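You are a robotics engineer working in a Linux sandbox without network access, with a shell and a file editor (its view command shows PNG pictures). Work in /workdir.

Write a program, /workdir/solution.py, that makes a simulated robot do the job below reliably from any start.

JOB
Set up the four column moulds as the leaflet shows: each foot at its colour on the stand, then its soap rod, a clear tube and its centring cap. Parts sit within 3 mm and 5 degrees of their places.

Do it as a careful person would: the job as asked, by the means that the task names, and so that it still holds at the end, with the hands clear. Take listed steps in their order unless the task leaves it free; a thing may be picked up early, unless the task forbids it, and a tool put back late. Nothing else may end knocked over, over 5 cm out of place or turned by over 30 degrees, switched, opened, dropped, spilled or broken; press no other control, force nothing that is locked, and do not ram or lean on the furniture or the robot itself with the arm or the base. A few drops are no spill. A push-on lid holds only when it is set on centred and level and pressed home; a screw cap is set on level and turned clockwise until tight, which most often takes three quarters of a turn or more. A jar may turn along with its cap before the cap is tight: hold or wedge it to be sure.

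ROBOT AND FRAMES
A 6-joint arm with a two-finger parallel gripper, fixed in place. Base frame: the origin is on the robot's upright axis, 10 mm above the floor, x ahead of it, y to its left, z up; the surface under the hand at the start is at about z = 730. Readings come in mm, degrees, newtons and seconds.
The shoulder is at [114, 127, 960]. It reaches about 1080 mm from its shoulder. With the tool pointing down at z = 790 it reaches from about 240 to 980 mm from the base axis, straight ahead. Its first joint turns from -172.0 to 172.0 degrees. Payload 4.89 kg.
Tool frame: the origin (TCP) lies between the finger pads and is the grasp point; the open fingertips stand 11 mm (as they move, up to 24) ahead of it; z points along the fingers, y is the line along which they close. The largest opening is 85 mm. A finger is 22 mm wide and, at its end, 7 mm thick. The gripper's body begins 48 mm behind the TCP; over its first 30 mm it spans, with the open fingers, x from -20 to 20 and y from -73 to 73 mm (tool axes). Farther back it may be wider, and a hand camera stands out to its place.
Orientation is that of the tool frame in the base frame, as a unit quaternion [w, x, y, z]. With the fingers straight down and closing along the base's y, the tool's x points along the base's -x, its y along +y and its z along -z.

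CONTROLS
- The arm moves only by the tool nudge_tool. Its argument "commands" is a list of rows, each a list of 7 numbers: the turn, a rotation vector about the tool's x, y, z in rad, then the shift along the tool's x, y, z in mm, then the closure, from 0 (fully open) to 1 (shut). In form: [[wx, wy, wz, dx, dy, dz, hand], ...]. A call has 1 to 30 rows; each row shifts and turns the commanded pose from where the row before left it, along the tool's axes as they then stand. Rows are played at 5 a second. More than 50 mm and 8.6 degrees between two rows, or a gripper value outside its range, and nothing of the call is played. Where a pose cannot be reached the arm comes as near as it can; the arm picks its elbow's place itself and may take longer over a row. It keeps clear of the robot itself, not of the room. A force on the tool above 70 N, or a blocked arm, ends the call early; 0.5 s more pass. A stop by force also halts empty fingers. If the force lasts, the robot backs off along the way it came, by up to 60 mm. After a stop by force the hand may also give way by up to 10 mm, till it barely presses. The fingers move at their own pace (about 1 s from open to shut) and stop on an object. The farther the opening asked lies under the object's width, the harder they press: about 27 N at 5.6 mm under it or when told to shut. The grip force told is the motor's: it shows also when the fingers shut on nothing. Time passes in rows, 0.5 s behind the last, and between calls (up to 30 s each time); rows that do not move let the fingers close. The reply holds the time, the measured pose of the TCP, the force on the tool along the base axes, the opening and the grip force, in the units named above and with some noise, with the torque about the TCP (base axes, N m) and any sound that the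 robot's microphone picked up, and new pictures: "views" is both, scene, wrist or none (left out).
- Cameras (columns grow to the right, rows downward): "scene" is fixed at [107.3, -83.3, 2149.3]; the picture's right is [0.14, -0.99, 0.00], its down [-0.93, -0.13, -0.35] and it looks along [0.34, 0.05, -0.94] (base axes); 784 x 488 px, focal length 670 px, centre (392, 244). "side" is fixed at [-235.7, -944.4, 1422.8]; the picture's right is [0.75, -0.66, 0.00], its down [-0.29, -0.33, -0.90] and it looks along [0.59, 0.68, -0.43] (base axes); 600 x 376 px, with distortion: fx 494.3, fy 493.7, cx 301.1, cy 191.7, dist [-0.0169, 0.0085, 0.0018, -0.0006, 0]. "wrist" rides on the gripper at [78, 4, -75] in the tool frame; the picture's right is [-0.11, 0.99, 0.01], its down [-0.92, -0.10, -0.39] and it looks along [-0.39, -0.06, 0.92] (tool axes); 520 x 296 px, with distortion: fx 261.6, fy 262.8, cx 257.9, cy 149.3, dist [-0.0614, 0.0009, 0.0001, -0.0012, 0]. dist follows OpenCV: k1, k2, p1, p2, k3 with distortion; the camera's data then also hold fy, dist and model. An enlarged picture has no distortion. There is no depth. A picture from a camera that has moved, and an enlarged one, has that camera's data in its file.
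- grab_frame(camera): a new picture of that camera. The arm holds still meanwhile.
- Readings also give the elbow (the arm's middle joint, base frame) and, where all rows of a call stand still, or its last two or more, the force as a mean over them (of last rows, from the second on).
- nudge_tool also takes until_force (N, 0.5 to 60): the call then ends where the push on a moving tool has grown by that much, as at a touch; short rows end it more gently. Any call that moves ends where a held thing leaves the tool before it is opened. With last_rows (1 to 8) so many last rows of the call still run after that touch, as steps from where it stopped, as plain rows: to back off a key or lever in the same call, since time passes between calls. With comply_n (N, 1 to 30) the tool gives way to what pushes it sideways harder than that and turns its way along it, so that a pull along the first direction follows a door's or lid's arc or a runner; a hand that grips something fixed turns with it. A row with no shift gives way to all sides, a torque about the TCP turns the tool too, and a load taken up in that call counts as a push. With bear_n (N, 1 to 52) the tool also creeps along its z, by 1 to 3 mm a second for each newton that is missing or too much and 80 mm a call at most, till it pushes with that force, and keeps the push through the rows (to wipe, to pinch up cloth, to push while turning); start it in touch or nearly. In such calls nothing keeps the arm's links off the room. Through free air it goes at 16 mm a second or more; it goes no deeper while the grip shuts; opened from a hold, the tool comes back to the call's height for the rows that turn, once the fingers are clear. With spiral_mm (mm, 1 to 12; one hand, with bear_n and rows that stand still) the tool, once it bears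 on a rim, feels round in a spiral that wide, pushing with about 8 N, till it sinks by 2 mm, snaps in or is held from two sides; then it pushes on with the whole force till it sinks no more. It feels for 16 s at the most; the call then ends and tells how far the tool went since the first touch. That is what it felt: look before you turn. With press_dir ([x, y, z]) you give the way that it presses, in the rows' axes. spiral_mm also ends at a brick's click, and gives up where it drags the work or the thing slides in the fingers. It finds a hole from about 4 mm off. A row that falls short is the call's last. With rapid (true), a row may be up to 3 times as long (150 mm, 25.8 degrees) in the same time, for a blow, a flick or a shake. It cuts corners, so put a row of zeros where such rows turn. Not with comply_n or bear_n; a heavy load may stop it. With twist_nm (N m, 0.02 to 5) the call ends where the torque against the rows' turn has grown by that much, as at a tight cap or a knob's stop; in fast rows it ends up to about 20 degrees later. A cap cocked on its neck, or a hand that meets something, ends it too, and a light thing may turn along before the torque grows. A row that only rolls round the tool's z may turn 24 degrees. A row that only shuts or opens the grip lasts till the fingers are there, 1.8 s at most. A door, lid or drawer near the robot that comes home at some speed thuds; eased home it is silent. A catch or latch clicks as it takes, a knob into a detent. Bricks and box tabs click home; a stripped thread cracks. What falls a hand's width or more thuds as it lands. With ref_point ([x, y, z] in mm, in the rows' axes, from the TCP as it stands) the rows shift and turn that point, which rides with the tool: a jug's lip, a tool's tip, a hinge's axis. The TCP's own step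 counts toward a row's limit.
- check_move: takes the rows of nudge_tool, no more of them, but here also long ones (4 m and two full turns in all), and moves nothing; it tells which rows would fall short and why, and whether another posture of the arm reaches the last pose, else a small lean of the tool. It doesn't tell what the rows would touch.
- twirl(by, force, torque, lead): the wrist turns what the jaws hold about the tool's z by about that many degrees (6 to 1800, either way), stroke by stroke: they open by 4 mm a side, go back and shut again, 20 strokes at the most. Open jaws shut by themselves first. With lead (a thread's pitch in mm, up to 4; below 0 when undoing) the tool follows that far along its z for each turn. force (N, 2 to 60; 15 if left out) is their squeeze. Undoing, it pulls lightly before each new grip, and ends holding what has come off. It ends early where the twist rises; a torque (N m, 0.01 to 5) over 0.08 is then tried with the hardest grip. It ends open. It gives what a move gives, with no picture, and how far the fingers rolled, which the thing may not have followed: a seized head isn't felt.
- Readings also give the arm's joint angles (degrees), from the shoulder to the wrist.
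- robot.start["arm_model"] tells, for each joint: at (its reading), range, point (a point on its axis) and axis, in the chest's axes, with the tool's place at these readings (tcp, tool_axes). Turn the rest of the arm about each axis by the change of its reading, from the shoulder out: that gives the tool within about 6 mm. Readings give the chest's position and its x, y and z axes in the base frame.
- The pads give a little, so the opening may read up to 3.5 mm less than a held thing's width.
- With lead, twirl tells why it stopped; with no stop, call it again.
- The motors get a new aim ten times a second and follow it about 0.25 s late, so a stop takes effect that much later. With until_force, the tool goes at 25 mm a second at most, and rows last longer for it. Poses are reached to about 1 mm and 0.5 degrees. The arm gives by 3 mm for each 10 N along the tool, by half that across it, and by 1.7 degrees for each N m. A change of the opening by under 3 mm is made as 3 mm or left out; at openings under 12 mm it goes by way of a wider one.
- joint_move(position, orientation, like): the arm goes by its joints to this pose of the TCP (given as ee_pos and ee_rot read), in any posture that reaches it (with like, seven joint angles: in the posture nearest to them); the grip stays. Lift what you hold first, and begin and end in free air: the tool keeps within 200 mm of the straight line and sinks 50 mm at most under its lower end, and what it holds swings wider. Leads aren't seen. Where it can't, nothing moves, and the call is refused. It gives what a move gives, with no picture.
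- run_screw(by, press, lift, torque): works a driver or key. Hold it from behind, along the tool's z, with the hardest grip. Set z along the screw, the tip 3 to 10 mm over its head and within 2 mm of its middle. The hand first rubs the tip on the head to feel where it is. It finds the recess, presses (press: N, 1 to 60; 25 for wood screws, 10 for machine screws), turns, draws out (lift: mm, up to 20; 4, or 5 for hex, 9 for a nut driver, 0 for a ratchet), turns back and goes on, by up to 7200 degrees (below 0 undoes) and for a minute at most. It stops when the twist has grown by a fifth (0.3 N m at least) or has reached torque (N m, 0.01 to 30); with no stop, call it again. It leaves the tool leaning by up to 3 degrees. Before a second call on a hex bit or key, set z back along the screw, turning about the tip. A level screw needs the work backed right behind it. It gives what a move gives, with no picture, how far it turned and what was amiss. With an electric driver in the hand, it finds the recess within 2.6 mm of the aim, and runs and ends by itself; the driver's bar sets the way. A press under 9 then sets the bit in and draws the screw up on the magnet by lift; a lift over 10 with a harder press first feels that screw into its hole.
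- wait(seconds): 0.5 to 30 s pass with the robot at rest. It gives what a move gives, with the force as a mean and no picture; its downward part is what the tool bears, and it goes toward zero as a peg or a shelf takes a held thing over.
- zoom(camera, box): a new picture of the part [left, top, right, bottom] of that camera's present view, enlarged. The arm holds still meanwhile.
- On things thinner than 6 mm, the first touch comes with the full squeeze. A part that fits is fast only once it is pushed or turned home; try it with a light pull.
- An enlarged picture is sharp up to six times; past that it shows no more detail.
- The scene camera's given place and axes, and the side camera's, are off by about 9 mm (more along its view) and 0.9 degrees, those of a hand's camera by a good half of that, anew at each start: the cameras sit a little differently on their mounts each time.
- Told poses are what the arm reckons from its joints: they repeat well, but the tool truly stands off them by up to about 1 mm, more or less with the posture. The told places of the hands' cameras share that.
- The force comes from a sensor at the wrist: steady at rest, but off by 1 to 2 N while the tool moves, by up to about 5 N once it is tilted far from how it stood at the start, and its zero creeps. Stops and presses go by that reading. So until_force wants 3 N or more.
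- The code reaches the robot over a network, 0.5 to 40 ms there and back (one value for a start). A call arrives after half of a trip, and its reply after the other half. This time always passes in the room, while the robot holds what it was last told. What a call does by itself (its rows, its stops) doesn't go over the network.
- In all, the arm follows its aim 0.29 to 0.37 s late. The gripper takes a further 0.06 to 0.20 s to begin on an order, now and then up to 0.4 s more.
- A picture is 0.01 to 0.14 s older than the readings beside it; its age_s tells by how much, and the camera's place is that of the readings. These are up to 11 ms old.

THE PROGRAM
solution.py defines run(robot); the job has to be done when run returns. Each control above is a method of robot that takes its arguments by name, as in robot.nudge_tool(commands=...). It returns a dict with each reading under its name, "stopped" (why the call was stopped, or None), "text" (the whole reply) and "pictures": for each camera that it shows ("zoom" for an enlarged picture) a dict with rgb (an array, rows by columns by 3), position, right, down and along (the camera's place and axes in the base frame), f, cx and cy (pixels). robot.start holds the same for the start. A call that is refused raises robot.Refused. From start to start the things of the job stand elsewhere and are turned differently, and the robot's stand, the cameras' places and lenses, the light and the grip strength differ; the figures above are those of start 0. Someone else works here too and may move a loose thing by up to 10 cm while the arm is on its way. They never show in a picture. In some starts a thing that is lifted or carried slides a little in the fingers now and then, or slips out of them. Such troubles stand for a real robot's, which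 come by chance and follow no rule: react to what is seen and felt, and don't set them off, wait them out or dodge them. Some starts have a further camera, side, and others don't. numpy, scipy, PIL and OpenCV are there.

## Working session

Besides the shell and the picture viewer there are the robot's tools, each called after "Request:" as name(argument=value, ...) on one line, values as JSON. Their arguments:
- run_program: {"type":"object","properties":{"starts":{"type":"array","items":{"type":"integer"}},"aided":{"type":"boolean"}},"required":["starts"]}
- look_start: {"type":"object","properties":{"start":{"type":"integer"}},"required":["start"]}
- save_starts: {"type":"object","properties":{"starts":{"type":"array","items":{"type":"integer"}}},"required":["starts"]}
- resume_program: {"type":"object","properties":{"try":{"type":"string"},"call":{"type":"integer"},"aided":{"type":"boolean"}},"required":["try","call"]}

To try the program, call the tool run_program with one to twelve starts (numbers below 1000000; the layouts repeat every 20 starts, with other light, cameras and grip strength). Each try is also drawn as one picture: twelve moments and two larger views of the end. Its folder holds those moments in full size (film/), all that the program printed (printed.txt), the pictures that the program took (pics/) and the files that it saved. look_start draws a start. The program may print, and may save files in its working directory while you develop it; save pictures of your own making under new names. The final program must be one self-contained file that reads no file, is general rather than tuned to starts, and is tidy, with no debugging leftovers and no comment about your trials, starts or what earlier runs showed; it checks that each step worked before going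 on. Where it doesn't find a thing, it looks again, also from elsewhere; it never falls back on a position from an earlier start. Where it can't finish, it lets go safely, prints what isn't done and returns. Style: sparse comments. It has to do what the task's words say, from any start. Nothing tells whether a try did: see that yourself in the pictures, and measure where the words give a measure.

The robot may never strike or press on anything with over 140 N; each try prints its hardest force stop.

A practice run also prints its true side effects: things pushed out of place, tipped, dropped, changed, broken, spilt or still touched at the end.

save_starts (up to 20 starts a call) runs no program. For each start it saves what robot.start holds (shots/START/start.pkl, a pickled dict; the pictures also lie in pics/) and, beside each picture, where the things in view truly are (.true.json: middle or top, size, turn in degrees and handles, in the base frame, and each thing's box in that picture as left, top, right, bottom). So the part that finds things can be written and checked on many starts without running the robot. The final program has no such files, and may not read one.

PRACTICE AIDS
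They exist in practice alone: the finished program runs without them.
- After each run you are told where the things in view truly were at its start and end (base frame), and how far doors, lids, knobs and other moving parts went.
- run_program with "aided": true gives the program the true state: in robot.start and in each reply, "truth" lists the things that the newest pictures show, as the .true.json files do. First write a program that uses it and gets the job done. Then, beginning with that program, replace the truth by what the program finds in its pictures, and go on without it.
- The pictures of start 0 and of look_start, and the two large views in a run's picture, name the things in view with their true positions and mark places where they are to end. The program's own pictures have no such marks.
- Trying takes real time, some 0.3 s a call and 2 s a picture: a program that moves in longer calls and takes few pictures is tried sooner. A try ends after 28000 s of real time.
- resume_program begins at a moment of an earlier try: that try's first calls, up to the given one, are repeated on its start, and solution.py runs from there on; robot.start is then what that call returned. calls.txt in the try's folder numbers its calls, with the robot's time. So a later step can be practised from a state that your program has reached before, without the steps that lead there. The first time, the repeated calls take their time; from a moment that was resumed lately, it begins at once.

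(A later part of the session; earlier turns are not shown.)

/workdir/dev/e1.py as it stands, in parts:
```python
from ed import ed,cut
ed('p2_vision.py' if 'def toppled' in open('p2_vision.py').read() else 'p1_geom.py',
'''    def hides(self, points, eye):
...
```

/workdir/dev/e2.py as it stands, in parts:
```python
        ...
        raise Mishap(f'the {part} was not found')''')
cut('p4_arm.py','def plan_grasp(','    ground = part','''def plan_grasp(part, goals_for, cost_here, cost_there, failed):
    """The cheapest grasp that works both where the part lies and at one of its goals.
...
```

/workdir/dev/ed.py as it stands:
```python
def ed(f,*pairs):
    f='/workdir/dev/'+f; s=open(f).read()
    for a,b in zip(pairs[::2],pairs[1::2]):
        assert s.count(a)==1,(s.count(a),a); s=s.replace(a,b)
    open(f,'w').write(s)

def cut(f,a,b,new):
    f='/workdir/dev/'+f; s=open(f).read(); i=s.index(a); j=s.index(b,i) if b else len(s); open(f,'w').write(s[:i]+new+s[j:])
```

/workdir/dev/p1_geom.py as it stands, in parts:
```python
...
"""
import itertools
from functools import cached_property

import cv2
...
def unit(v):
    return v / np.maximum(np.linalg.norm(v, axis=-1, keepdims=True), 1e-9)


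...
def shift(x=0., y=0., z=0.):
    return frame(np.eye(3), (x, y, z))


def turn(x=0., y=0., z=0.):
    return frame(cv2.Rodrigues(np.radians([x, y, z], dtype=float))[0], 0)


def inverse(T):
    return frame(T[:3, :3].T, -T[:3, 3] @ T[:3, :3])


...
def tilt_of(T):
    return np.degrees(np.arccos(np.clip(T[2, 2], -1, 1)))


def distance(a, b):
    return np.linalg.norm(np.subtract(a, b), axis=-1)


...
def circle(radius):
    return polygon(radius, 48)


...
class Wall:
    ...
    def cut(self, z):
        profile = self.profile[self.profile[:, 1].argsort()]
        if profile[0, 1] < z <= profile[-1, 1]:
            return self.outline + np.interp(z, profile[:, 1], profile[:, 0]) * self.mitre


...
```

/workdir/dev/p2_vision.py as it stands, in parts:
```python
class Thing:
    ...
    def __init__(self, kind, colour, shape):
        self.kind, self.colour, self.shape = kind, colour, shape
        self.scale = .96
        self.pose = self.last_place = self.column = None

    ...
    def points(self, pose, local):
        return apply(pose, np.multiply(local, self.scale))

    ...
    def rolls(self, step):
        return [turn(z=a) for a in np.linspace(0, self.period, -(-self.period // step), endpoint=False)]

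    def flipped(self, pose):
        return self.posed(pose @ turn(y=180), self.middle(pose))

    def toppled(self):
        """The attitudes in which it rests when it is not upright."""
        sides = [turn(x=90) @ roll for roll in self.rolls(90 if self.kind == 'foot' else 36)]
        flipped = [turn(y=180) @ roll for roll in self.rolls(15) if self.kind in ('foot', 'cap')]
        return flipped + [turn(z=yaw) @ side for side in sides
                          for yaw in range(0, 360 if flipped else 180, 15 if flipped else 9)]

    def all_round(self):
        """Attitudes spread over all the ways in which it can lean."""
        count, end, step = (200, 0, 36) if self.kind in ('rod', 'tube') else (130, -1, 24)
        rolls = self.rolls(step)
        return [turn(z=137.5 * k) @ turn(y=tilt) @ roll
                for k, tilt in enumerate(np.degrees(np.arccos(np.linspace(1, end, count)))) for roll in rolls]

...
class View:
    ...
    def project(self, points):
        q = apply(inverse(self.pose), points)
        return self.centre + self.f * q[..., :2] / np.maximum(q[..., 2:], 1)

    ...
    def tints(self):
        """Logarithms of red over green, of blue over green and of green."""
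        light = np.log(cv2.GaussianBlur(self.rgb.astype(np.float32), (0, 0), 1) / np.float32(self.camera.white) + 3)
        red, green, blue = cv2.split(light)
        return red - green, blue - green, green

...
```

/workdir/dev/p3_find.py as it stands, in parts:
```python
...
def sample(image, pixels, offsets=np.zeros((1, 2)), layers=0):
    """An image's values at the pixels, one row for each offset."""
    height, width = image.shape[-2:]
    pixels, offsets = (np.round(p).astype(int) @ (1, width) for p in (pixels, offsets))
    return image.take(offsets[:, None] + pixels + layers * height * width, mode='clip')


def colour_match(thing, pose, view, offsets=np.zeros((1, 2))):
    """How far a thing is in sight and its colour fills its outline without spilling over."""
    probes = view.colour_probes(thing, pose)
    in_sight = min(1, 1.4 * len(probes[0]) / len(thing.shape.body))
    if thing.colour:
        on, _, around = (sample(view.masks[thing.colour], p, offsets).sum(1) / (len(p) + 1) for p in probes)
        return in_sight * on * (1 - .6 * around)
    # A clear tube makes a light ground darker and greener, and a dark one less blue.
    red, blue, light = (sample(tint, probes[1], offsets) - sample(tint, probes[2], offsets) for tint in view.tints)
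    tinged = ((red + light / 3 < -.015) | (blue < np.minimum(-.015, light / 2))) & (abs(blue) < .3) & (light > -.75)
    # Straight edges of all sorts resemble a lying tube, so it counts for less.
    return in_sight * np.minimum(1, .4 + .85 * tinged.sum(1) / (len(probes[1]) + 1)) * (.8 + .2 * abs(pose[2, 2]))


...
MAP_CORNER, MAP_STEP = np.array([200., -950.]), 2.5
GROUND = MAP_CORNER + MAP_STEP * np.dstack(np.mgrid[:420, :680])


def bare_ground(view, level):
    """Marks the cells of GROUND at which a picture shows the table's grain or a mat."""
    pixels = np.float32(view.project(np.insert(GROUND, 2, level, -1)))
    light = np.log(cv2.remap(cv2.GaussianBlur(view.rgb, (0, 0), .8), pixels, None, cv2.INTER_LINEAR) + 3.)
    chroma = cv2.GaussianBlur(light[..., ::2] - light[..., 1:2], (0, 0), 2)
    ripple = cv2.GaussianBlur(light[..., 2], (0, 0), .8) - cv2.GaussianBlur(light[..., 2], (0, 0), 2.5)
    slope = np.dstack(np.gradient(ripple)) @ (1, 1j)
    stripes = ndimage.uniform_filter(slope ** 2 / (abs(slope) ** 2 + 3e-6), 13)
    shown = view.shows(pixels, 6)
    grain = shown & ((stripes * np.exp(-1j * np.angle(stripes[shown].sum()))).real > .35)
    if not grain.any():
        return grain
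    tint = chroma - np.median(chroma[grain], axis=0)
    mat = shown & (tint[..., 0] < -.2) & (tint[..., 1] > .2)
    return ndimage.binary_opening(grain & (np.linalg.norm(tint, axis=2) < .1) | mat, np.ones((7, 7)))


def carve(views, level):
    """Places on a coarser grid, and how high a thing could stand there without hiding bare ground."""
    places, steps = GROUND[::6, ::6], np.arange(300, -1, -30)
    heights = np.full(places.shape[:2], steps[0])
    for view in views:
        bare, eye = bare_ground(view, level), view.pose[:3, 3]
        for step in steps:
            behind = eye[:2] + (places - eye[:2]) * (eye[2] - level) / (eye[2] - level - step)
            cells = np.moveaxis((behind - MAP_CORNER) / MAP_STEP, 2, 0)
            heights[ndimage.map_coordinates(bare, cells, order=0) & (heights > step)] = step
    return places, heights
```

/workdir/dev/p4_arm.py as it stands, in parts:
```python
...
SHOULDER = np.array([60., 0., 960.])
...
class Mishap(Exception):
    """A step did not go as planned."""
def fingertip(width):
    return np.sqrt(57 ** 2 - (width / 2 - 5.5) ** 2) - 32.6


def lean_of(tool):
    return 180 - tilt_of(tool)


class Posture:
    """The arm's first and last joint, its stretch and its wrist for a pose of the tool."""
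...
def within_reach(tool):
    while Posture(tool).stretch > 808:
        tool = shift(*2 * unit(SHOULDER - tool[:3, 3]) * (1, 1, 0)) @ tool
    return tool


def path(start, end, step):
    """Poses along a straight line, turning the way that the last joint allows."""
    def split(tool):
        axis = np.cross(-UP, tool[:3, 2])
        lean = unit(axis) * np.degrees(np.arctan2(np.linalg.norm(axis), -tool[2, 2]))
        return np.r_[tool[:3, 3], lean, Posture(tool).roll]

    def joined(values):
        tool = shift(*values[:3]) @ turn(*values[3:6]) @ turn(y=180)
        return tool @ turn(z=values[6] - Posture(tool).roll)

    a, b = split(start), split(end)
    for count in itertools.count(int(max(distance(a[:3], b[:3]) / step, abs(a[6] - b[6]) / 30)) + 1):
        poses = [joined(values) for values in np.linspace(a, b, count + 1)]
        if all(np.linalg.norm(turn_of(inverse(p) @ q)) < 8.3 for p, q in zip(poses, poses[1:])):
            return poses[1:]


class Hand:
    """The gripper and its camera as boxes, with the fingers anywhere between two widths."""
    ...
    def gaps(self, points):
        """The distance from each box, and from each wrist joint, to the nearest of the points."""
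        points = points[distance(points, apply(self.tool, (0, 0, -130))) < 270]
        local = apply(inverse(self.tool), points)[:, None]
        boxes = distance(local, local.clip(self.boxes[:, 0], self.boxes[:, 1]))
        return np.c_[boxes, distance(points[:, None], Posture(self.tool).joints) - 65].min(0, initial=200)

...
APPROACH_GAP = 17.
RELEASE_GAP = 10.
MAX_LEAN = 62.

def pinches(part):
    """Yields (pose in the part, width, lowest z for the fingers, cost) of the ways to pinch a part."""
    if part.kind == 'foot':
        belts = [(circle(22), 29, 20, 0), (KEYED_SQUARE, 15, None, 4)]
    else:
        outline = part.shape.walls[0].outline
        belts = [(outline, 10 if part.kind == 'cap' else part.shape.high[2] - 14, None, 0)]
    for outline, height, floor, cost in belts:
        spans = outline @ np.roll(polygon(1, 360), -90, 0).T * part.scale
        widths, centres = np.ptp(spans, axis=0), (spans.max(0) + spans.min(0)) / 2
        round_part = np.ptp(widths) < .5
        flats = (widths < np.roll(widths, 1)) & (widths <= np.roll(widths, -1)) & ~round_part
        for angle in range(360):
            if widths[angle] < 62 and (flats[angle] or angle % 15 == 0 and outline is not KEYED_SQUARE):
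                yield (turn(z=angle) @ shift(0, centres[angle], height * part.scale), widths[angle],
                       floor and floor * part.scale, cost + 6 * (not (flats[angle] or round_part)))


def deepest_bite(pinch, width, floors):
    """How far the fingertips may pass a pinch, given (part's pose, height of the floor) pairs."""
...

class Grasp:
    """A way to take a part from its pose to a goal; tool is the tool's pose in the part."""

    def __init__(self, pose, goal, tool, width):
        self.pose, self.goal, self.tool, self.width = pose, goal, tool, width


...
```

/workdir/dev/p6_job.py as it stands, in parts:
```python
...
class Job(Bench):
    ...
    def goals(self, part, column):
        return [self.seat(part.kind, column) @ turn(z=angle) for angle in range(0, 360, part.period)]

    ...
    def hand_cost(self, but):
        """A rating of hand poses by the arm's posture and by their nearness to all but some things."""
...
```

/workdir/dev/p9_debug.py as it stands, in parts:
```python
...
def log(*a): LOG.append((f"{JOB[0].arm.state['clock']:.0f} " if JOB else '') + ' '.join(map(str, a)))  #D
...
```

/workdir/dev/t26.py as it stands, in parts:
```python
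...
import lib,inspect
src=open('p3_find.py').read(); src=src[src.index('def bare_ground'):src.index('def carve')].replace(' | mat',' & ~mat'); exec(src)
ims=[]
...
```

```bash
cd /workdir/runs/012_start7 && ls . film | head -40; cat printed.txt | head -40; grep -n -E '!!|==|TESTDROP|stop|plan' log.txt | cut -c1-170 | head -150
```

```text
.:
calls.txt
debug.pkl
film
film.png
log.txt
pics
printed.txt
solution.py

film:
00_0s.png
01_39s.png
02_107s.png
03_154s.png
04_232s.png
05_325s.png
06_535s.png
07_738s.png
08_945s.png
09_1105s.png
10_1307s.png
11_1534s.png
red column: the red foot left the fingers
yellow column: the yellow rod left the fingers
yellow column: the fingers did not get down to the yellow rod
yellow column: the fingers did not get down to the yellow rod
yellow column: the fingers did not get down to the yellow rod
yellow column: the fingers did not get down to the yellow rod
yellow column: the fingers did not get down to the yellow rod
purple column: the purple rod left the fingers
red column: the tube left the fingers
purple column: the tube is no longer where it was
purple column: the purple cap left the fingers
yellow column: the fingers did not get down to the yellow rod
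yellow column: the fingers did not get down to the yellow rod
yellow column: the fingers did not get down to the yellow rod
yellow column: the fingers did not get down to the yellow rod
yellow column: the fingers did not get down to the yellow rod
yellow column: the fingers did not get down to the yellow rod
Not done: yellow rod, yellow tube, yellow cap
45:65 == foot 0
47:100   plan cost 2.7 lean 0 0 w 41.9
55:129    stop row 6: the force on the tool chang [526.2, -166.8, 799.6] [0.2, -0.1, -0.6] 41.6
58:131    stop row 6: the force on the tool chang [526.3, -167.0, 794.8] [0.2, 0.0, 0.5] 41.6
61:134 == foot 1
63:137   plan cost 3.5 lean 10 0 w 41.9
67:156 TESTDROP red foot [444.4  53.7 843.1]
68:161 !! red column: the red foot left the fingers
69:164 == foot 1
72:171   plan cost 2.6 lean 0 0 w 41.9
80:198    stop row 8: the force on the tool chang [601.8, -168.3, 795.7] [0.0, -0.8, -0.1] 41.2
83:202 == foot 2
85:214   plan cost 2.4 lean 0 0 w 41.9
93:262    stop row 9: the force on the tool chang [674.0, -170.9, 796.4] [0.7, -0.5, 0.3] 41.6
96:265 == foot 3
98:268   plan cost 12.1 lean 15 15 w 41.9
106:310    stop row 5: the force on the tool chang [750.2, -168.3, 801.6] [1.0, 0.0, 0.1] 41.6
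109:312    stop row 4: the force on the tool chang [749.9, -168.5, 801.1] [0.7, 0.6, -0.1] 41.6
115:317 == rod 0
117:320   plan cost 0.1 lean 0 0 w 24.1
121:337 TESTDROP yellow rod [ 523.4 -322.8  940.1]
122:341 !! yellow column: the yellow rod left the fingers
123:344 == rod 0
132:369   plan cost 154.4 lean 26 60 w 24.1
134:391    stop row 10: the force on the tool chan [547.7, -224.6, 790.1] [0.9, -0.3, 1.0] 40.8
135:391 !! yellow column: the fingers did not get down to the yellow rod
136:393 == rod 0
138:404   plan cost 174.4 lean 26 60 w 24.1
140:430    stop row 10: the force on the tool chan [547.7, -224.6, 790.2] [1.5, -0.5, 1.1] 40.8
141:430 !! yellow column: the fingers did not get down to the yellow rod
142:432 == rod 0
144:442   plan cost 177.2 lean 22 60 w 24.1
146:468    stop row 11: the force on the tool chan [545.2, -224.0, 788.0] [2.7, 0.7, 1.8] 40.8
147:468 !! yellow column: the fingers did not get down to the yellow rod
148:470 == rod 0
150:480   plan cost 181.0 lean 27 60 w 24.1
152:507    stop row 10: the force on the tool chan [548.6, -224.7, 790.3] [1.2, -0.3, 0.3] 40.8
153:507 !! yellow column: the fingers did not get down to the yellow rod
154:509 == rod 0
156:519   plan cost 185.3 lean 22 60 w 24.1
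158:545    stop row 11: the force on the tool chan [544.7, -223.7, 788.1] [2.3, 0.6, 2.0] 40.8
159:545 !! yellow column: the fingers did not get down to the yellow rod
160:547 == rod 1
162:550   plan cost 0.1 lean 0 0 w 22.1
171:578    stop row 12: the force on the tool chan [602.2, -169.6, 870.1] [0.0, -0.5, 0.6] 22.0
174:582 == rod 2
176:584   plan cost 0.2 lean 1 0 w 20.6
180:598 TESTDROP purple rod [ 447.6 -346.3  960.1]
181:602 !! purple column: the purple rod left the fingers
182:606 == rod 2
186:617   plan cost 0.6 lean 2 0 w 20.6
195:645    stop row 11: the force on the tool chan [675.4, -172.0, 870.2] [0.0, -0.4, 0.0] 20.4
198:648 == rod 3
200:651   plan cost 0.6 lean 2 0 w 15.0
209:678    stop row 12: the force on the tool chan [748.6, -173.6, 873.2] [0.1, -0.7, -0.1] 14.8
212:681 == tube 1
228:768   plan cost 1.1 lean 12 0 w 48.8
232:794 TESTDROP tube [ 377.1 -484.6  951.8]
233:798 !! red column: the tube left the fingers
234:802 == tube 1
237:818   plan cost 0.2 lean 0 0 w 48.8
251:852 == tube 2
253:857   plan cost 0.0 lean 0 0 w 48.8
255:862 !! purple column: the tube is no longer where it was
256:864 == tube 2
258:867   plan cost 0.2 lean 0 0 w 48.8
270:897    stop row 12: the force on the tool chan [674.9, -171.5, 850.0] [-0.2, -0.4, 0.4] 48.0
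273:901 == tube 3
276:916   plan cost 4.3 lean 15 15 w 48.8
288:963    stop row 12: the force on the tool chan [749.6, -173.5, 848.5] [0.8, -0.2, 1.2] 48.0
291:967 == cap 1
293:976   plan cost 3.4 lean 7 15 w 55.3
302:1024    stop row 14: the force on the tool chan [606.9, -167.8, 866.6] [0.1, -1.4, -0.2] 54.8
305:1027 == cap 2
307:1033   plan cost 0.1 lean 1 0 w 55.3
311:1052 TESTDROP purple cap [541.6 190.8 918.0]
312:1056 !! purple column: the purple cap left the fingers
313:1060 == cap 2
317:1081   plan cost 35.6 lean 30 60 w 55.3
322:1134    stop row 17: the force on the tool chan [539.3, 117.9, 784.4] [5.1, 0.3, 0.7] 54.8
324:1159   plan cost 21.6 lean 60 30 w 55.3
333:1224    stop row 14: the force on the tool chan [670.3, -169.6, 860.3] [2.0, 0.2, 1.4] 54.8
336:1228 == cap 3
338:1241   plan cost 0.1 lean 0 0 w 55.3
347:1269    stop row 14: the force on the tool chan [749.6, -173.2, 869.1] [0.1, -0.9, -0.1] 54.8
350:1272 == rod 0
352:1285   plan cost 135.5 lean 45 60 w 24.1
354:1313    stop row 14: the force on the tool chan [517.9, -314.0, 774.8] [-2.3, 0.6, -0.4] 41.6
355:1313 !! yellow column: the fingers did not get down to the yellow rod
356:1315 == rod 0
358:1329   plan cost 129.7 lean 45 60 w 24.1
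360:1354    stop row 14: the force on the tool chan [516.7, -314.2, 775.0] [-1.9, 0.7, -0.1] 41.6
361:1354 !! yellow column: the fingers did not get down to the yellow rod
362:1356 == rod 0
364:1370   plan cost 136.2 lean 45 60 w 24.1
366:1396    stop row 14: the force on the tool chan [516.3, -315.1, 776.7] [-2.2, 0.2, -0.8] 41.2
367:1396 !! yellow column: the fingers did not get down to the yellow rod
368:1398 == rod 0
370:1411   plan cost 139.2 lean 45 60 w 24.1
372:1437    stop row 14: the force on the tool chan [517.0, -314.5, 775.4] [-1.9, 0.2, -0.3] 41.6
373:1437 !! yellow column: the fingers did not get down to the yellow rod
374:1438 == rod 0
376:1452   plan cost 143.0 lean 45 60 w 24.1
378:1478    stop row 14: the force on the tool chan [516.8, -314.5, 775.1] [-1.6, 0.4, -0.4] 41.6
379:1478 !! yellow column: the fingers did not get down to the yellow rod
380:1480 == rod 0
382:1493   plan cost 153.5 lean 45 60 w 24.1
384:1519    stop row 14: the force on the tool chan [516.3, -314.4, 775.5] [-1.7, 0.4, -0.6] 41.6
385:1519 !! yellow column: the fingers did not get down to the yellow rod
```

```bash
cd /workdir/runs/012_start9 && cat printed.txt | head -40; grep -n -E 'left the|TESTDROP' log.txt | cut -c1-200
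```

```text
yellow column: the fingers did not get down to the yellow foot
yellow column: the fingers did not get down to the yellow foot
yellow column: the fingers did not get down to the yellow foot
yellow column: the fingers did not get down to the yellow foot
yellow column: the fingers did not get down to the yellow foot
yellow column: the fingers did not get down to the yellow foot
red column: the red foot left the fingers
purple column: the purple foot left the fingers
purple column: the purple rod left the fingers
red column: the tube left the fingers
purple column: the tube left the fingers
yellow column: the fingers did not get down to the yellow foot
yellow column: the fingers did not get down to the yellow foot
yellow column: the fingers did not get down to the yellow foot
yellow column: the fingers did not get down to the yellow foot
yellow column: the fingers did not get down to the yellow foot
yellow column: the fingers did not get down to the yellow foot
Not done: yellow foot, yellow rod, yellow tube, yellow cap
79:556    stop row 9: the held thing left the too [556.9, 62.0, 867.6] [-0.7, -0.8, -1.1] 2.8
80:556 !! red column: the red foot left the fingers
101:615 TESTDROP purple foot [608.8 142.4 841.2]
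102:619 !! purple column: the purple foot left the fingers
157:795 TESTDROP purple rod [ 525.9 -238.9  957.9]
158:800 !! purple column: the purple rod left the fingers
196:922 TESTDROP tube [ 582.0 -355.5  950.4]
197:927 !! red column: the tube left the fingers
222:1003    stop row 18: the held thing left the to [683.8, -42.1, 1152.0] [0.0, -0.9, -0.5] 8.8
223:1003 !! purple column: the tube left the fingers
```

```bash
cd /workdir/runs/012_start7 && sed -n 1,45p log.txt | cut -c1-150; sed -n 211,236p log.txt | cut -c1-150
```

```text
25 stand 0.57
32   cal 0.59 0.937
36   cal 0.60 0.939
39   cal 0.61 0.939
43   cal 0.58 0.939
47   cal 0.61 0.934
51   cal 0.59 0.940
54   cal 0.56 0.944
58   cal 0.58 0.936
58 calibrated 0.59 scale 0.9527 [ 1.2 -3.6 -3.1] [-0.0 -0.0  0.4] #15 t0.0 ERR [0.5 0.4 0.1] 0.3
65   spot yellow foot 0.47 #16 t0.5 ERR [-2.0 -0.4  3.8] -0.1
65   spot red foot 0.42 #16 t10.6 ERR [-0.6 -0.5  4.1] -0.3
65   spot purple foot 0.53 #16 t0.2 ERR [-3.2 -0.9  6.1] -0.2
65   spot green foot 0.47 #16 t0.6 ERR [ 0.1  0.7 -0.6] 0.7
65   spot yellow rod 0.43 #16 t6.0 ERR [ 1.7 -1.4  5.8] -0.5
65   spot red rod 0.43 #16 t3.1 ERR [ 2.9 -1.9  0.1] -0.4
65   spot purple rod 0.44 #16 t5.1 ERR [ 2.3 -3.3  1.8] -1.2
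65   spot green rod 0.38 #16 t3.0 ERR [ 2.8 -1.9 -0.5] 0.2
65   spot green rod 0.18 #16 t9.6 ERR [141.2 163.4  -7.2] -40.7
65   spot green rod 0.08 #16 t1.4 ERR [265.4 581.8  -7.0] -46.6
65   spot green rod 0.09 #16 t1.7 ERR [-38.7 446.7  -6.1] -17.8
65   spot green rod 0.06 #16 t2.6 ERR [ 23.0 514.9  -5.3] -61.6
65   spot green rod 0.14 #16 t102.7 ERR [ 12.4  -8.4 -58.1] -61.9
65   spot green rod 0.06 #16 t89.5 ERR [ 40.7 -24.7 -46.1] -48.2
65   spot green rod 0.09 #16 t90.4 ERR [ -4.2 498.9 -46.6] -40.6
65   spot green rod 0.07 #16 t88.3 ERR [-49.3 456.9 -47.7] -19.9
65   spot green rod 0.10 #16 t85.0 ERR [148.9 158.8 -49.5] -49.2
65   spot yellow cap 0.47 #16 t1.2 ERR [  2.1   2.6 -10.5] 0.2
65   spot red cap 0.51 #16 t9.0 ERR [  6.2   2.8 -12.6] 1.1
65   spot purple cap 0.47 #16 t1.0 ERR [ 2.7  2.5 -8.3] -0.3
65   spot green cap 0.50 #16 t1.1 at [639.6 157.4 743.0] y58.4
65   spot tube 0.49 #16 t0.9 ERR [ 0.9 -1.6 -0.0] -6.0
65   spot tube 0.51 #16 t0.6 ERR [ 1.2 -2.0 -4.7] 4.5
65   spot tube 0.47 #16 t0.4 ERR [ 2.3 -2.7 -5.1] 2.0
65   spot tube 0.22 #16 t4.5 ERR [-3.7 -3.9 -3.4] -4.3
65   spot tube 0.21 #16 t6.8 ERR [ 83.9 294.9   9.9] 3.4
65   spot tube 0.19 #16 t9.0 ERR [-117.7  285.5    2.9] -4.5
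65   spot tube 0.20 #16 t7.6 ERR [-77.1 535.8  19.5] 1.1
65   spot tube 0.19 #16 t1.4 ERR [ 179.6 -135.4    1.7] -6.2
65   spot tube 0.34 #16 t88.0 ERR [-94.4 267.7 -21.6] -3.2
65   spot tube 0.40 #16 t84.0 ERR [-13.2 266.1 -29.3] 7.4
65   spot tube 0.31 #16 t88.0 ERR [ 34.7 278.4 -30.1] 2.4
65   spot tube 0.34 #16 t92.2 ERR [112.6 275.9 -32.0] 1.5
65   spot tube 0.23 #16 t83.5 ERR [ 14.8 193.6 -37.2] 5.5
65 == foot 0
681   confirm green rod 0.62 [0.7] [-0.7 -0.6  0.8] #106 t0.1 ERR [-0.6  0.1  0.6] 0.2
681 == tube 1
693   examine tube 0.11 #109 t42.6 ERR [  2.4 273.6  -7.8] 1.3
700   spot tube 0.16 #110 t8.2 ERR [-113.7  271.9   11.7] -6.3
700   spot tube 0.17 #110 t9.3 ERR [-16.8 275.0  -4.1] -5.8
700   spot tube 0.17 #110 t0.3 ERR [ -5.6 245.9 -16.9] -2.8
700   spot tube 0.16 #110 t6.0 ERR [48.1  3.7  4.7] -2.4
700   spot tube 0.04 #110 t3.4 ERR [ 84.1 496.1   0.5] 6.0
700   spot tube 0.00 #110 t102.4 ERR [193.6 329.2 -17.0] -5.2
700   spot tube 0.20 #110 t87.0 ERR [-82.1  81.1   2.5] 0.4
700   spot tube 0.32 #110 t87.9 ERR [ -4.7 266.8   2.6] 7.5
700   spot tube 0.27 #110 t101.9 ERR [-84.3  65.2  -3.0] 2.9
700   spot tube 0.21 #110 t81.6 ERR [ 15.2 -32.2 -15.7] 5.5
738   examine tube 0.15 #113 t87.6 ERR [  7.4 265.1 -32.3] -3.7
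755   examine tube 0.15 #116 t88.9 ERR [-98.4  61.9 -11.6] -0.2
764   spot tube 0.46 #117 t11.2 ERR [-0.1 -0.4  0.3] -7.4
768   inspect tube 0.64 #118 t11.8 ERR [ 0.5 -0.2 -0.3] 6.8
768   plan cost 1.1 lean 12 0 w 48.8
784   hover 0.53 [-0.2  0.1 -0.1] #119 t11.7 ERR [ 0.3 -0.1 -0.4] 6.3
791   grip 48.0 of 48.8 [-0.1, 0.1, 2.5]
793   hold 0.50 [-0.1  0.8 -0.3] [ 0.2 -0.0  0.1] #120 t11.5 ERR [-0.4  0.6  0.4] 5.2
794 TESTDROP tube [ 377.1 -484.6  951.8]
798 !! red column: the tube left the fingers
802 == tube 1
813   confirm red rod 0.63 [0.7] [ 1.4 -0.7  1.1] #121 t0.5 ERR [-0.0 -0.5  0.9] 0.1
818   inspect tube 0.60 #122 t0.4 ERR [-0.0  0.2 -0.6] 7.2
```

View /workdir/runs/012_start7/film.png

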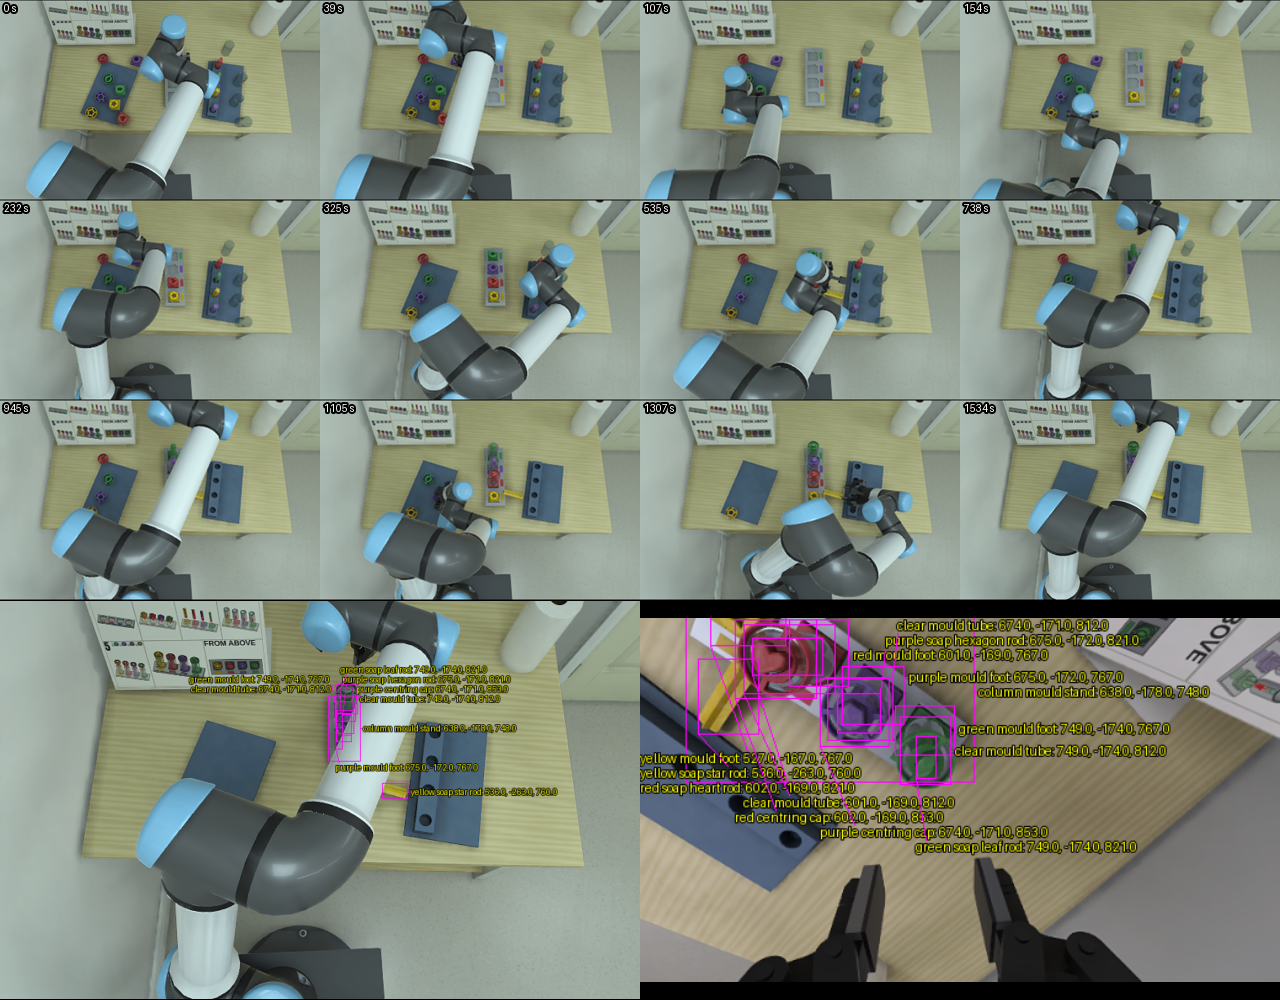

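```bash
cd /workdir/runs/012_start9 && sed -n 70,100p log.txt | cut -c1-150; sed -n 188,260p log.txt | cut -c1-150
```

```text
518   hover 0.52 [-0.1  0.0  0.0] #41 t179.5 ERR [ -0.2   0.4 -13.5] -113.5
523    stop row 5: the force on the tool chang [661.9, 264.7, 789.2] [-0.6, -1.4, -0.8] 58.5
523 !! yellow column: the fingers did not get down to the yellow foot
525 == foot 1
537   inspect red foot 0.58 #42 t0.2 ERR [ 0.1  1.1 -0.4] 0.0
537   plan cost 2.5 lean 0 0 w 41.0
546   hover 0.68 [ 0.0 -0.8 -1.3] #43 t0.3 ERR [ 0.1  0.3 -1.8] -0.1
552   grip 40.8 of 41.0 [-1.3, -0.8, 3.6]
554   hold 0.65 [ 1.1  0.7 -1.5] [-0.4  0.4 -0.2] #44 t0.6 ERR [-0.3 -0.4  0.2] 0.2
556    stop row 9: the held thing left the too [556.9, 62.0, 867.6] [-0.7, -0.8, -1.1] 2.8
556 !! red column: the red foot left the fingers
560 == foot 1
562   spot red foot 0.47 #45 t1.2 ERR [0.1 0.8 1.4] -0.7
566   inspect red foot 0.55 #46 t1.0 ERR [-0.1  0.3  0.2] -0.3
566   plan cost 2.8 lean 1 0 w 41.0
574   hover 0.62 [ 0.6 -0.3 -1.5] #47 t0.8 ERR [ 0.5  0.0 -1.3] -0.4
581   grip 40.8 of 41.0 [-0.5, 0.5, 2.3]
582   hold 0.62 [ 0.8 -0.0 -0.9] [-0.2  0.2  0.1] #48 t0.7 ERR [ 0.8 -0.5 -0.8] -0.5
585   stand 0.57 1.00 [ 0.6 -1.0  0.6]
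585   hold 0.62 [-0.0 -0.1  0.2] [0.2 0.2 0.0] #50 t0.1 ERR [ 0.6 -1.1 -0.5] -0.8
588   hold 0.65 [ 0.2  0.0 -0.1] [-0.0  0.2  0.0] #52 t0.3 ERR [-0.1 -0.5 -0.9] -0.8
588   support stand 0.63 [-0.2 -0.9  1.3] #52 t0.0 ERR [-0.3 -0.3 -0.3] 0.1
592    stop row 9: the force on the tool chang [601.5, 0.5, 796.2] [-0.1, -0.8, 0.0] 40.8
592   push -0.2 [0.5 0.1]
595   confirm red foot 0.57 [1.0] [ 0.2 -0.7  1.3] #53 t0.7 ERR [ 0.2 -0.8 -0.1] -0.6
595 == foot 2
598   inspect purple foot 0.59 #54 t0.5 ERR [ 0.7 -0.3 -0.2] -0.5
598   plan cost 2.5 lean 1 0 w 41.0
605   hover 0.65 [-0.3 -0.1 -0.3] #55 t0.5 ERR [ 0.4 -0.4 -0.5] -0.5
611   grip 40.5 of 41.0 [-0.3, -0.7, 0.5]
613   hold 0.64 [ 0.7 -0.1 -0.4] [-0.1  0.4 -0.2] #56 t0.4 ERR [-0.7 -0.4 -0.2] -0.3
888   push -0.5 [-1.0 -1.2]
891   confirm green rod 0.56 [0.8] [ 0.1 -0.5  0.2] #104 t0.6 ERR [ 0.4 -0.2 -1.2] -0.1
891 == tube 1
904   inspect tube 0.50 #105 t0.8 ERR [-0.6 -0.9 -1.7] -2.5
904   plan cost 0.2 lean 1 0 w 47.7
911   hover 0.48 [ 0.1 -0.0 -0.4] #106 t0.6 ERR [-0.4 -1.0 -2.1] -1.9
918   grip 46.5 of 47.7 [-0.5, -0.9, 0.1]
920   hold 0.39 [ 0.4 -0.6 -1.3] [ 0.2 -0.3  0.2] #107 t0.7 ERR [-0.9 -0.8 -0.3] -2.0
922 TESTDROP tube [ 582.0 -355.5  950.4]
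927 !! red column: the tube left the fingers
930 == tube 1
934   confirm red rod 0.56 [0.8] [1.2 0.3 1.4] #108 t0.3 ERR [-0.7  0.2  0.1] -0.3
939   inspect tube 0.51 #109 t0.6 ERR [-0.0 -1.2 -2.4] -0.2
939   plan cost 0.3 lean 1 0 w 47.7
946   hover 0.42 [-0.1  0.3  0.3] #110 t0.6 ERR [-0.2 -0.9 -2.2] 5.3
953   grip 46.5 of 47.7 [0.0, -0.3, 0.3]
955   hold 0.36 [-0.1  0.3 -0.7] [-0.2 -0.4 -1.1] #111 t0.9 ERR [-0.6 -0.9 -1.0] 6.4
960   stand 0.55 0.49 [2.1 1.0 0.5]
960   hold 0.43 [ 0.6  0.0 -0.5] [-0.1  0.1  1.6] #113 t0.3 ERR [ 0.0 -0.3 -0.6] 4.5
963   hold 0.45 [ 0.0 -0.1 -0.1] [ 0.0 -0.1  0.6] #115 t0.3 ERR [-0.4 -0.6 -1.2] 4.4
963   support stand 0.46 [1.0 0.6 0.7] #115 t0.0 ERR [ 0.0  0.3 -0.9] 0.2
963   support red foot 0.41 [1.3 0.9 1.4] #115 t0.4 ERR [ 0.4 -0.1 -0.0] 0.1
970   hold 0.41 [-0.2  0.1  0.3] [-0.1  0.0 -0.3] #117 t0.4 ERR [-0.4 -0.8 -1.0] 4.5
970   support stand 0.55 [0.6 0.2 1.0] #117 t0.0 ERR [-0.4 -0.3 -0.5] 0.1
970   support red foot 0.36 [0.7 0.4 1.6] #117 t0.5 ERR [-0.2 -0.7  0.1] -0.1
977    stop row 12: the force on the tool chan [602.9, 0.8, 848.2] [-0.4, -0.3, 0.4] 46.5
977   push -2.1 [0.3 0.1]
980   confirm tube 0.51 [0.9] [1.1 0.5 0.2] #118 t0.4 ERR [ 0.1 -0.7 -1.6] 3.5
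980 == tube 2
986   inspect tube 0.60 #119 t0.5 ERR [-0.8 -1.6 -0.8] 4.1
986   plan cost 0.1 lean 0 0 w 47.7
990   hover 0.58 [-0.1  0.1  0.4] #120 t0.5 ERR [-0.9 -1.5 -0.5] -4.2
997   grip 47.2 of 47.7 [0.4, -0.6, 1.0]
998   hold 0.50 [-0.4 -0.8 -0.5] [ 0.2 -0.3  0.3] #121 t0.8 ERR [-1.0 -1.6  0.0] -4.4
1003    stop row 18: the held thing left the to [683.8, -42.1, 1152.0] [0.0, -0.9, -0.5] 8.8
1003 !! purple column: the tube left the fingers
1006 == tube 2
1009   confirm purple rod 0.62 [0.7] [1.2 0.5 2.4] #122 t0.7 ERR [-0.1 -0.4  1.1] -0.6
1015   inspect tube 0.52 #123 t0.6 ERR [-0.0 -0.6 -1.6] 4.1
1015   plan cost 0.3 lean 1 0 w 47.7
1022   hover 0.54 [-0.1 -0.2  0.1] #124 t0.4 ERR [-0.1 -0.8 -1.6] 5.0
1028   grip 47.2 of 47.7 [0.2, -0.5, 0.2]
1030   hold 0.48 [-0.2  0.3 -1.2] [-0.0 -0.3  0.2] #125 t0.6 ERR [-1.1 -0.8 -0.4] 5.0
1035   stand 0.58 0.85 [1.6 0.8 0.3]
1035   hold 0.45 [0.1 0.0 0.1] [-0.0  0.1  0.7] #127 t0.3 ERR [-1.0 -1.0 -0.6] 3.4
1038   hold 0.47 [-0.0  0.0  0.0] [-0.0  0.1  0.3] #129 t0.3 ERR [-0.7 -1.1 -0.6] 3.9
1038   support stand 0.50 [0.9 0.7 0.4] #129 t0.0 ERR [-0.2  0.1 -1.1] 0.2
1038   support purple foot 0.45 [1.0 0.7 1.5] #129 t0.4 ERR [-0.5 -0.1 -0.0] -0.3
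1043   hold 0.44 [-0.0 -0.1  0.0] [-0.0  0.0 -0.1] #131 t0.4 ERR [ 0.0 -1.4 -0.8] 4.0
1043   support stand 0.51 [0.5 0.0 0.6] #131 t0.0 ERR [-0.6 -0.5 -0.9] 0.2
1043   support purple foot 0.30 [ 0.4 -0.1  1.5] #131 t0.2 ERR [-1.0 -0.9  0.0] -0.5
1050    stop row 12: the force on the tool chan [674.3, -3.3, 851.0] [0.3, 0.0, 0.4] 47.2
1050   push 0.4 [ 0.2 -1.0]
1054   confirm tube 0.49 [0.8] [ 1.0 -0.7  0.1] #132 t0.5 ERR [ 0.6 -0.6 -1.7] 3.2
1054 == tube 3
1056   spot tube 0.09 #133 t0.9 ERR [17.3 55.2  1.0] 6.0
1056   spot tube 0.04 #133 t3.8 ERR [218.0   8.7 -30.4] -3.1
1056   spot tube 0.10 #133 t1.8 ERR [-19.4 214.5 -30.2] 0.3
1056   spot tube 0.06 #133 t5.2 ERR [188.7  51.6 -29.7] 0.8
1056   spot tube 0.17 #133 t8.4 ERR [ 62.0  12.9 -18.1] 4.7
1056   spot tube 0.00 #133 t97.5 ERR [211.5  73.4 -59.5] 4.4
1056   spot tube 0.21 #133 t84.8 ERR [ 50.3 -32.8 -28.7] -6.3
1056   spot tube 0.13 #133 t92.1 ERR [-54.9 130.6 -18.8] 0.9
1056   spot tube 0.14 #133 t96.5 ERR [-31.0 -14.3 -36.5] 7.2
1056   spot tube 0.00 #133 t97.0 ERR [ 25.0 -10.1 -25.0] 4.7
1088   spot tube 0.63 #134 t0.9 ERR [-1.5 -2.5 -9.4] -6.7
1102   inspect tube 0.49 #135 t0.8 ERR [-0.1 -1.1 -1.5] 4.6
1102   plan cost 0.1 lean 1 0 w 47.7
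1110   hover 0.50 [-0.0 -0.0 -0.5] #136 t0.4 ERR [-0.1 -1.1 -2.0] 7.4
1117   grip 46.8 of 47.7 [0.3, -0.5, 0.3]
1119   hold 0.40 [ 0.3  0.6 -1.0] [-0.1 -0.4 -0.8] #137 t0.7 ERR [-0.9 -0.7 -1.3] -6.8
1125   stand 0.62 0.96 [2.1 1.6 0.1]
1125   hold 0.43 [-0.4 -0.3  0.1] [ 0.3 -0.2 -0.5] #139 t0.4 ERR [-0.1 -0.6 -0.9] -5.6
```

```bash
cd /workdir/dev && mkdir -p bak012 && cp p*.py bak012/ && cat > e4.py <<'EOF'
from ed import *
# 1: bounded loops
ed('p4_arm.py',
'''    while Posture(tool).stretch > 808:
        tool = shift(*2 * unit(SHOULDER - tool[:3, 3]) * (1, 1, 0)) @ tool
    return tool
''','''    inward = shift(*2 * unit(SHOULDER[:2] - tool[:2, 3]))
    for _ in range(200):
        if Posture(tool).stretch < 808:
            return tool
        tool = inward @ tool
    raise Mishap('a pose is out of reach')
''',
'''    for count in itertools.count(int(max(distance(a[:3], b[:3]) / step, abs(a[6] - b[6]) / 30)) + 1):
''','''    fewest = int(max(distance(a[:3], b[:3]) / step, abs(a[6] - b[6]) / 30)) + 1
    for count in range(fewest, fewest + 90):
''',
'''            return poses[1:]

''','''            return poses[1:]
    raise Mishap('the wrist has no smooth way to a pose')

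''')
# 2: plain underside
ed('p3_find.py',
'''        return in_sight * on * (1 - .6 * around)
''','''        if thing.kind == 'foot' and unit(pose[:3, 3] - view.pose[:3, 3]) @ pose[:3, 2] > .5:
            underside = view.project(thing.points(pose, np.mgrid[-16:17:4, -16:17:4, 0:1].reshape(3, -1).T))
            on /= 1 + (sample(view.tints[2], underside, offsets).std(1) / .2) ** 4
        return in_sight * on * (1 - .6 * around)
''',
'''    """Marks the cells of GROUND at which a picture shows the table's grain or a mat."""''',
'''    """Marks the cells of GROUND at which a picture shows the table's grain, and those with grain or mat."""''',
'''        return grain
''','''        return grain, grain
''',
'''    return ndimage.binary_opening(grain & (np.linalg.norm(tint, axis=2) < .1) | mat, np.ones((7, 7)))
''','''    wood = grain & (np.linalg.norm(tint, axis=2) < .1)
    return [ndimage.binary_opening(cells, np.ones((7, 7))) for cells in (wood, wood | mat)]
''',
'''GROUND = MAP_CORNER + MAP_STEP * np.dstack(np.mgrid[:420, :680])
''','''GROUND = MAP_CORNER + MAP_STEP * np.dstack(np.mgrid[:420, :680])
PLACES = GROUND[::6, ::6]
''')
cut('p3_find.py','def carve(views, level):',None,'''def carve(views, level):
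    """For each of PLACES, how high a thing could stand there unseen, and how far the table is bare."""
    steps = np.arange(300, -1, -30)
    heights, table = np.full(PLACES.shape[:2], steps[0]), np.zeros(GROUND.shape[:2], bool)
    for view in views:
        (wood, bare), eye = bare_ground(view, level), view.pose[:3, 3]
        table |= wood
        for step in steps:
            behind = eye[:2] + (PLACES - eye[:2]) * (eye[2] - level) / (eye[2] - level - step)
            cells = np.moveaxis((behind - MAP_CORNER) / MAP_STEP, 2, 0)
            heights[ndimage.map_coordinates(bare, cells, order=0) & (heights > step)] = step
    return heights, MAP_STEP * ndimage.distance_transform_edt(table)[::6, ::6]
''')
# 3, 4: planner
cut('p4_arm.py','def pinches(part):','    for outline, height, floor, cost in belts:','''def pinches(part):
    """Yields (pose in the part, width, lowest z for the fingers, cost) of the ways to pinch a part."""
    outline, length = part.shape.walls[0].outline, part.shape.high[2]
    if part.kind == 'foot':
        belts = [(circle(22), 29, 20, 0), (outline, 15, None, 4)]
    elif part.kind == 'cap':
        belts = [(outline, 10, None, 0)]
    else:
        belts = [(outline, length - 14, None, 0)] + [(outline, length / 2, None, 12)] * int(tilt_of(part.pose) > 20)
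''')
cut('p4_arm.py','class Grasp:',None,'''class Berth:
    """Goals for a part that differ only in place and heading, each with a cost of its own."""

    def __init__(self, goals, floor, max_lean, hand_cost):
        self.goals = sorted(goals, key=lambda item: item[0])
        self.least, self.attitude = self.goals[0]
        self.floor, self.max_lean, self.hand_cost = floor, max_lean, hand_cost

    def lean_cost(self, tool):
        lean = lean_of(self.attitude @ tool)
        return lean ** 2 / 400 if lean < self.max_lean else np.inf

    def best(self, tool, width):
        """The cheapest (cost, goal) for a part in which the tool has the given pose."""
        best, leaning = (np.inf, None), self.lean_cost(tool)
        for cost, goal in self.goals:
            if cost + leaning < best[0]:
                cost += leaning + self.hand_cost(Hand(goal @ tool, width, width + RELEASE_GAP))
                best = min(best, (cost, goal), key=lambda item: item[0])
        return best


Grasp = namedtuple('Grasp', 'pose tool width berth')


def plan_grasp(part, berths, hand_cost, failed):
    """The cheapest grasp that works both where the part lies and at one of the berths.

    A grasp's tool is the tool's pose in the part; failed holds where the tool was in grasps that did not work.
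    """
    outline = part.outline()
    poses = [part.pose] + [part.flipped(part.pose)] * part.reversible
    options = []
    for pose, (pinch, width, floor, cost), pitch in itertools.product(poses, pinches(part), range(0, 360, 15)):
        pinch = pinch @ turn(y=pitch)
        tool = pose @ pinch
        lean = lean_of(tool)
        if lean < MAX_LEAN:
            cost += lean / 15 + lean ** 2 / 400 + lean_of(pinch) / 8 + 15 * abs(tool[2, 1]) * (tilt_of(pose) > 45)
            for other in failed:
                x, y, z = (tool * other)[:3, :3].sum(0)
                cost += (y ** 4 * (5 + 8 * (z > .9)) + (x > .8)) * (distance(tool[:3, 3], other[:3, 3]) < 35)
            floors = [(pose, outline[:, 2].min())] + [(np.eye(4), floor)] * bool(floor)
            options += [(cost + berth.least + berth.lean_cost(pinch), cost, pose, pinch, width, floors, berth)
                        for berth in berths]

    best, lowest = None, np.inf
    for least, cost, pose, pinch, width, floors, berth in sorted(options, key=lambda option: option[0]):
        if least >= lowest:
            break
        bite = deepest_bite(pinch, width, floors + [(berth.attitude, berth.floor)])
        if bite < -5:
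            continue
        tool = pinch @ shift(z=bite - fingertip(width))
        extra = hand_cost(Hand(pose @ tool, width, width + APPROACH_GAP))
        extra += max(0, 4 - bite) / 2 + max(0, -inverse(tool)[0, 3]) / 15
        if least + extra < lowest and Hand(pose @ tool, width + 4, width + 4).gaps(outline).min() > .5:
            cost += extra + berth.best(tool, width)[0]
            if cost < lowest:
                best, lowest = Grasp(pose, tool, width, berth), cost
    if not best:
        raise Mishap(f'the {part} cannot be grasped where it lies')
    log(f'  plan cost {lowest:.1f} lean {lean_of(best.pose @ best.tool):.0f} {lean_of(best.berth.attitude @ best.tool):.0f} w {best.width:.1f} berth {berths.index(best.berth)} at', best.tool[:3, 3])  #D
    return best
''')
ed('p1_geom.py','import itertools\n','import itertools\nfrom collections import namedtuple\n',
'''        self.scale = .96
''','''        self.reversible = kind in ('rod', 'tube')
        self.scale = .96
''',
"for roll in self.rolls(15) if self.kind in ('foot', 'cap')]","for roll in self.rolls(15) if not self.reversible]",
"(200, 0, 36) if self.kind in ('rod', 'tube') else","(200, 0, 36) if self.reversible else")
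EOF
python3 e4.py && grep -n "inverse(tool)\[0, 3\]" p4_arm.py bak011/p4_arm.py
```

```text
Traceback (most recent call last):
  File "/workdir/dev/e4.py", line 134, in <module>
    ed('p1_geom.py','import itertools\n','import itertools\nfrom collections import namedtuple\n',
    ~~^^^^^^^^^^^^^^^^^^^^^^^^^^^^^^^^^^^^^^^^^^^^^^^^^^^^^^^^^^^^^^^^^^^^^^^^^^^^^^^^^^^^^^^^^^^^
  File "/workdir/dev/ed.py", line 4, in ed
    assert s.count(a)==1,(s.count(a),a); s=s.replace(a,b)
           ^^^^^^^^^^^^^
AssertionError: (0, '        self.scale = .96\n')
```

```bash
cd /workdir/dev && grep -n "class Thing" p*.py; grep -n "class Berth\|def carve\|namedtuple\|reversible" p*.py; head -8 p1_geom.py; diff bak012/p3_find.py p3_find.py | head -30
```

```text
p2_vision.py:3:class Thing:
p3_find.py:162:def carve(views, level):
p4_arm.py:207:class Berth:
p4_arm.py:229:Grasp = namedtuple('Grasp', 'pose tool width berth')
p4_arm.py:238:    poses = [part.pose] + [part.flipped(part.pose)] * part.reversible
"""Sets up the four column moulds: all feet, then the rods, the tubes and the caps.

Lengths are in mm, angles in degrees, poses are 4x4 matrices in the base frame.
"""
import itertools
from functools import cached_property

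import cv2
17a18,20
>         if thing.kind == 'foot' and unit(pose[:3, 3] - view.pose[:3, 3]) @ pose[:3, 2] > .5:
>             underside = view.project(thing.points(pose, np.mgrid[-16:17:4, -16:17:4, 0:1].reshape(3, -1).T))
>             on /= 1 + (sample(view.tints[2], underside, offsets).std(1) / .2) ** 4
137a141
> PLACES = GROUND[::6, ::6]
141c145
<     """Marks the cells of GROUND at which a picture shows the table's grain or a mat."""
---
>     """Marks the cells of GROUND at which a picture shows the table's grain, and those with grain or mat."""
151c155
<         return grain
---
>         return grain, grain
154c158,159
<     return ndimage.binary_opening(grain & (np.linalg.norm(tint, axis=2) < .1) | mat, np.ones((7, 7)))
---
>     wood = grain & (np.linalg.norm(tint, axis=2) < .1)
>     return [ndimage.binary_opening(cells, np.ones((7, 7))) for cells in (wood, wood | mat)]
158,160c163,165
<     """Places on a coarser grid, and how high a thing could stand there without hiding bare ground."""
<     places, steps = GROUND[::6, ::6], np.arange(300, -1, -30)
<     heights = np.full(places.shape[:2], steps[0])
---
>     """For each of PLACES, how high a thing could stand there unseen, and how far the table is bare."""
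>     steps = np.arange(300, -1, -30)
>     heights, table = np.full(PLACES.shape[:2], steps[0]), np.zeros(GROUND.shape[:2], bool)
162c167,168
<         bare, eye = bare_ground(view, level), view.pose[:3, 3]
---
```

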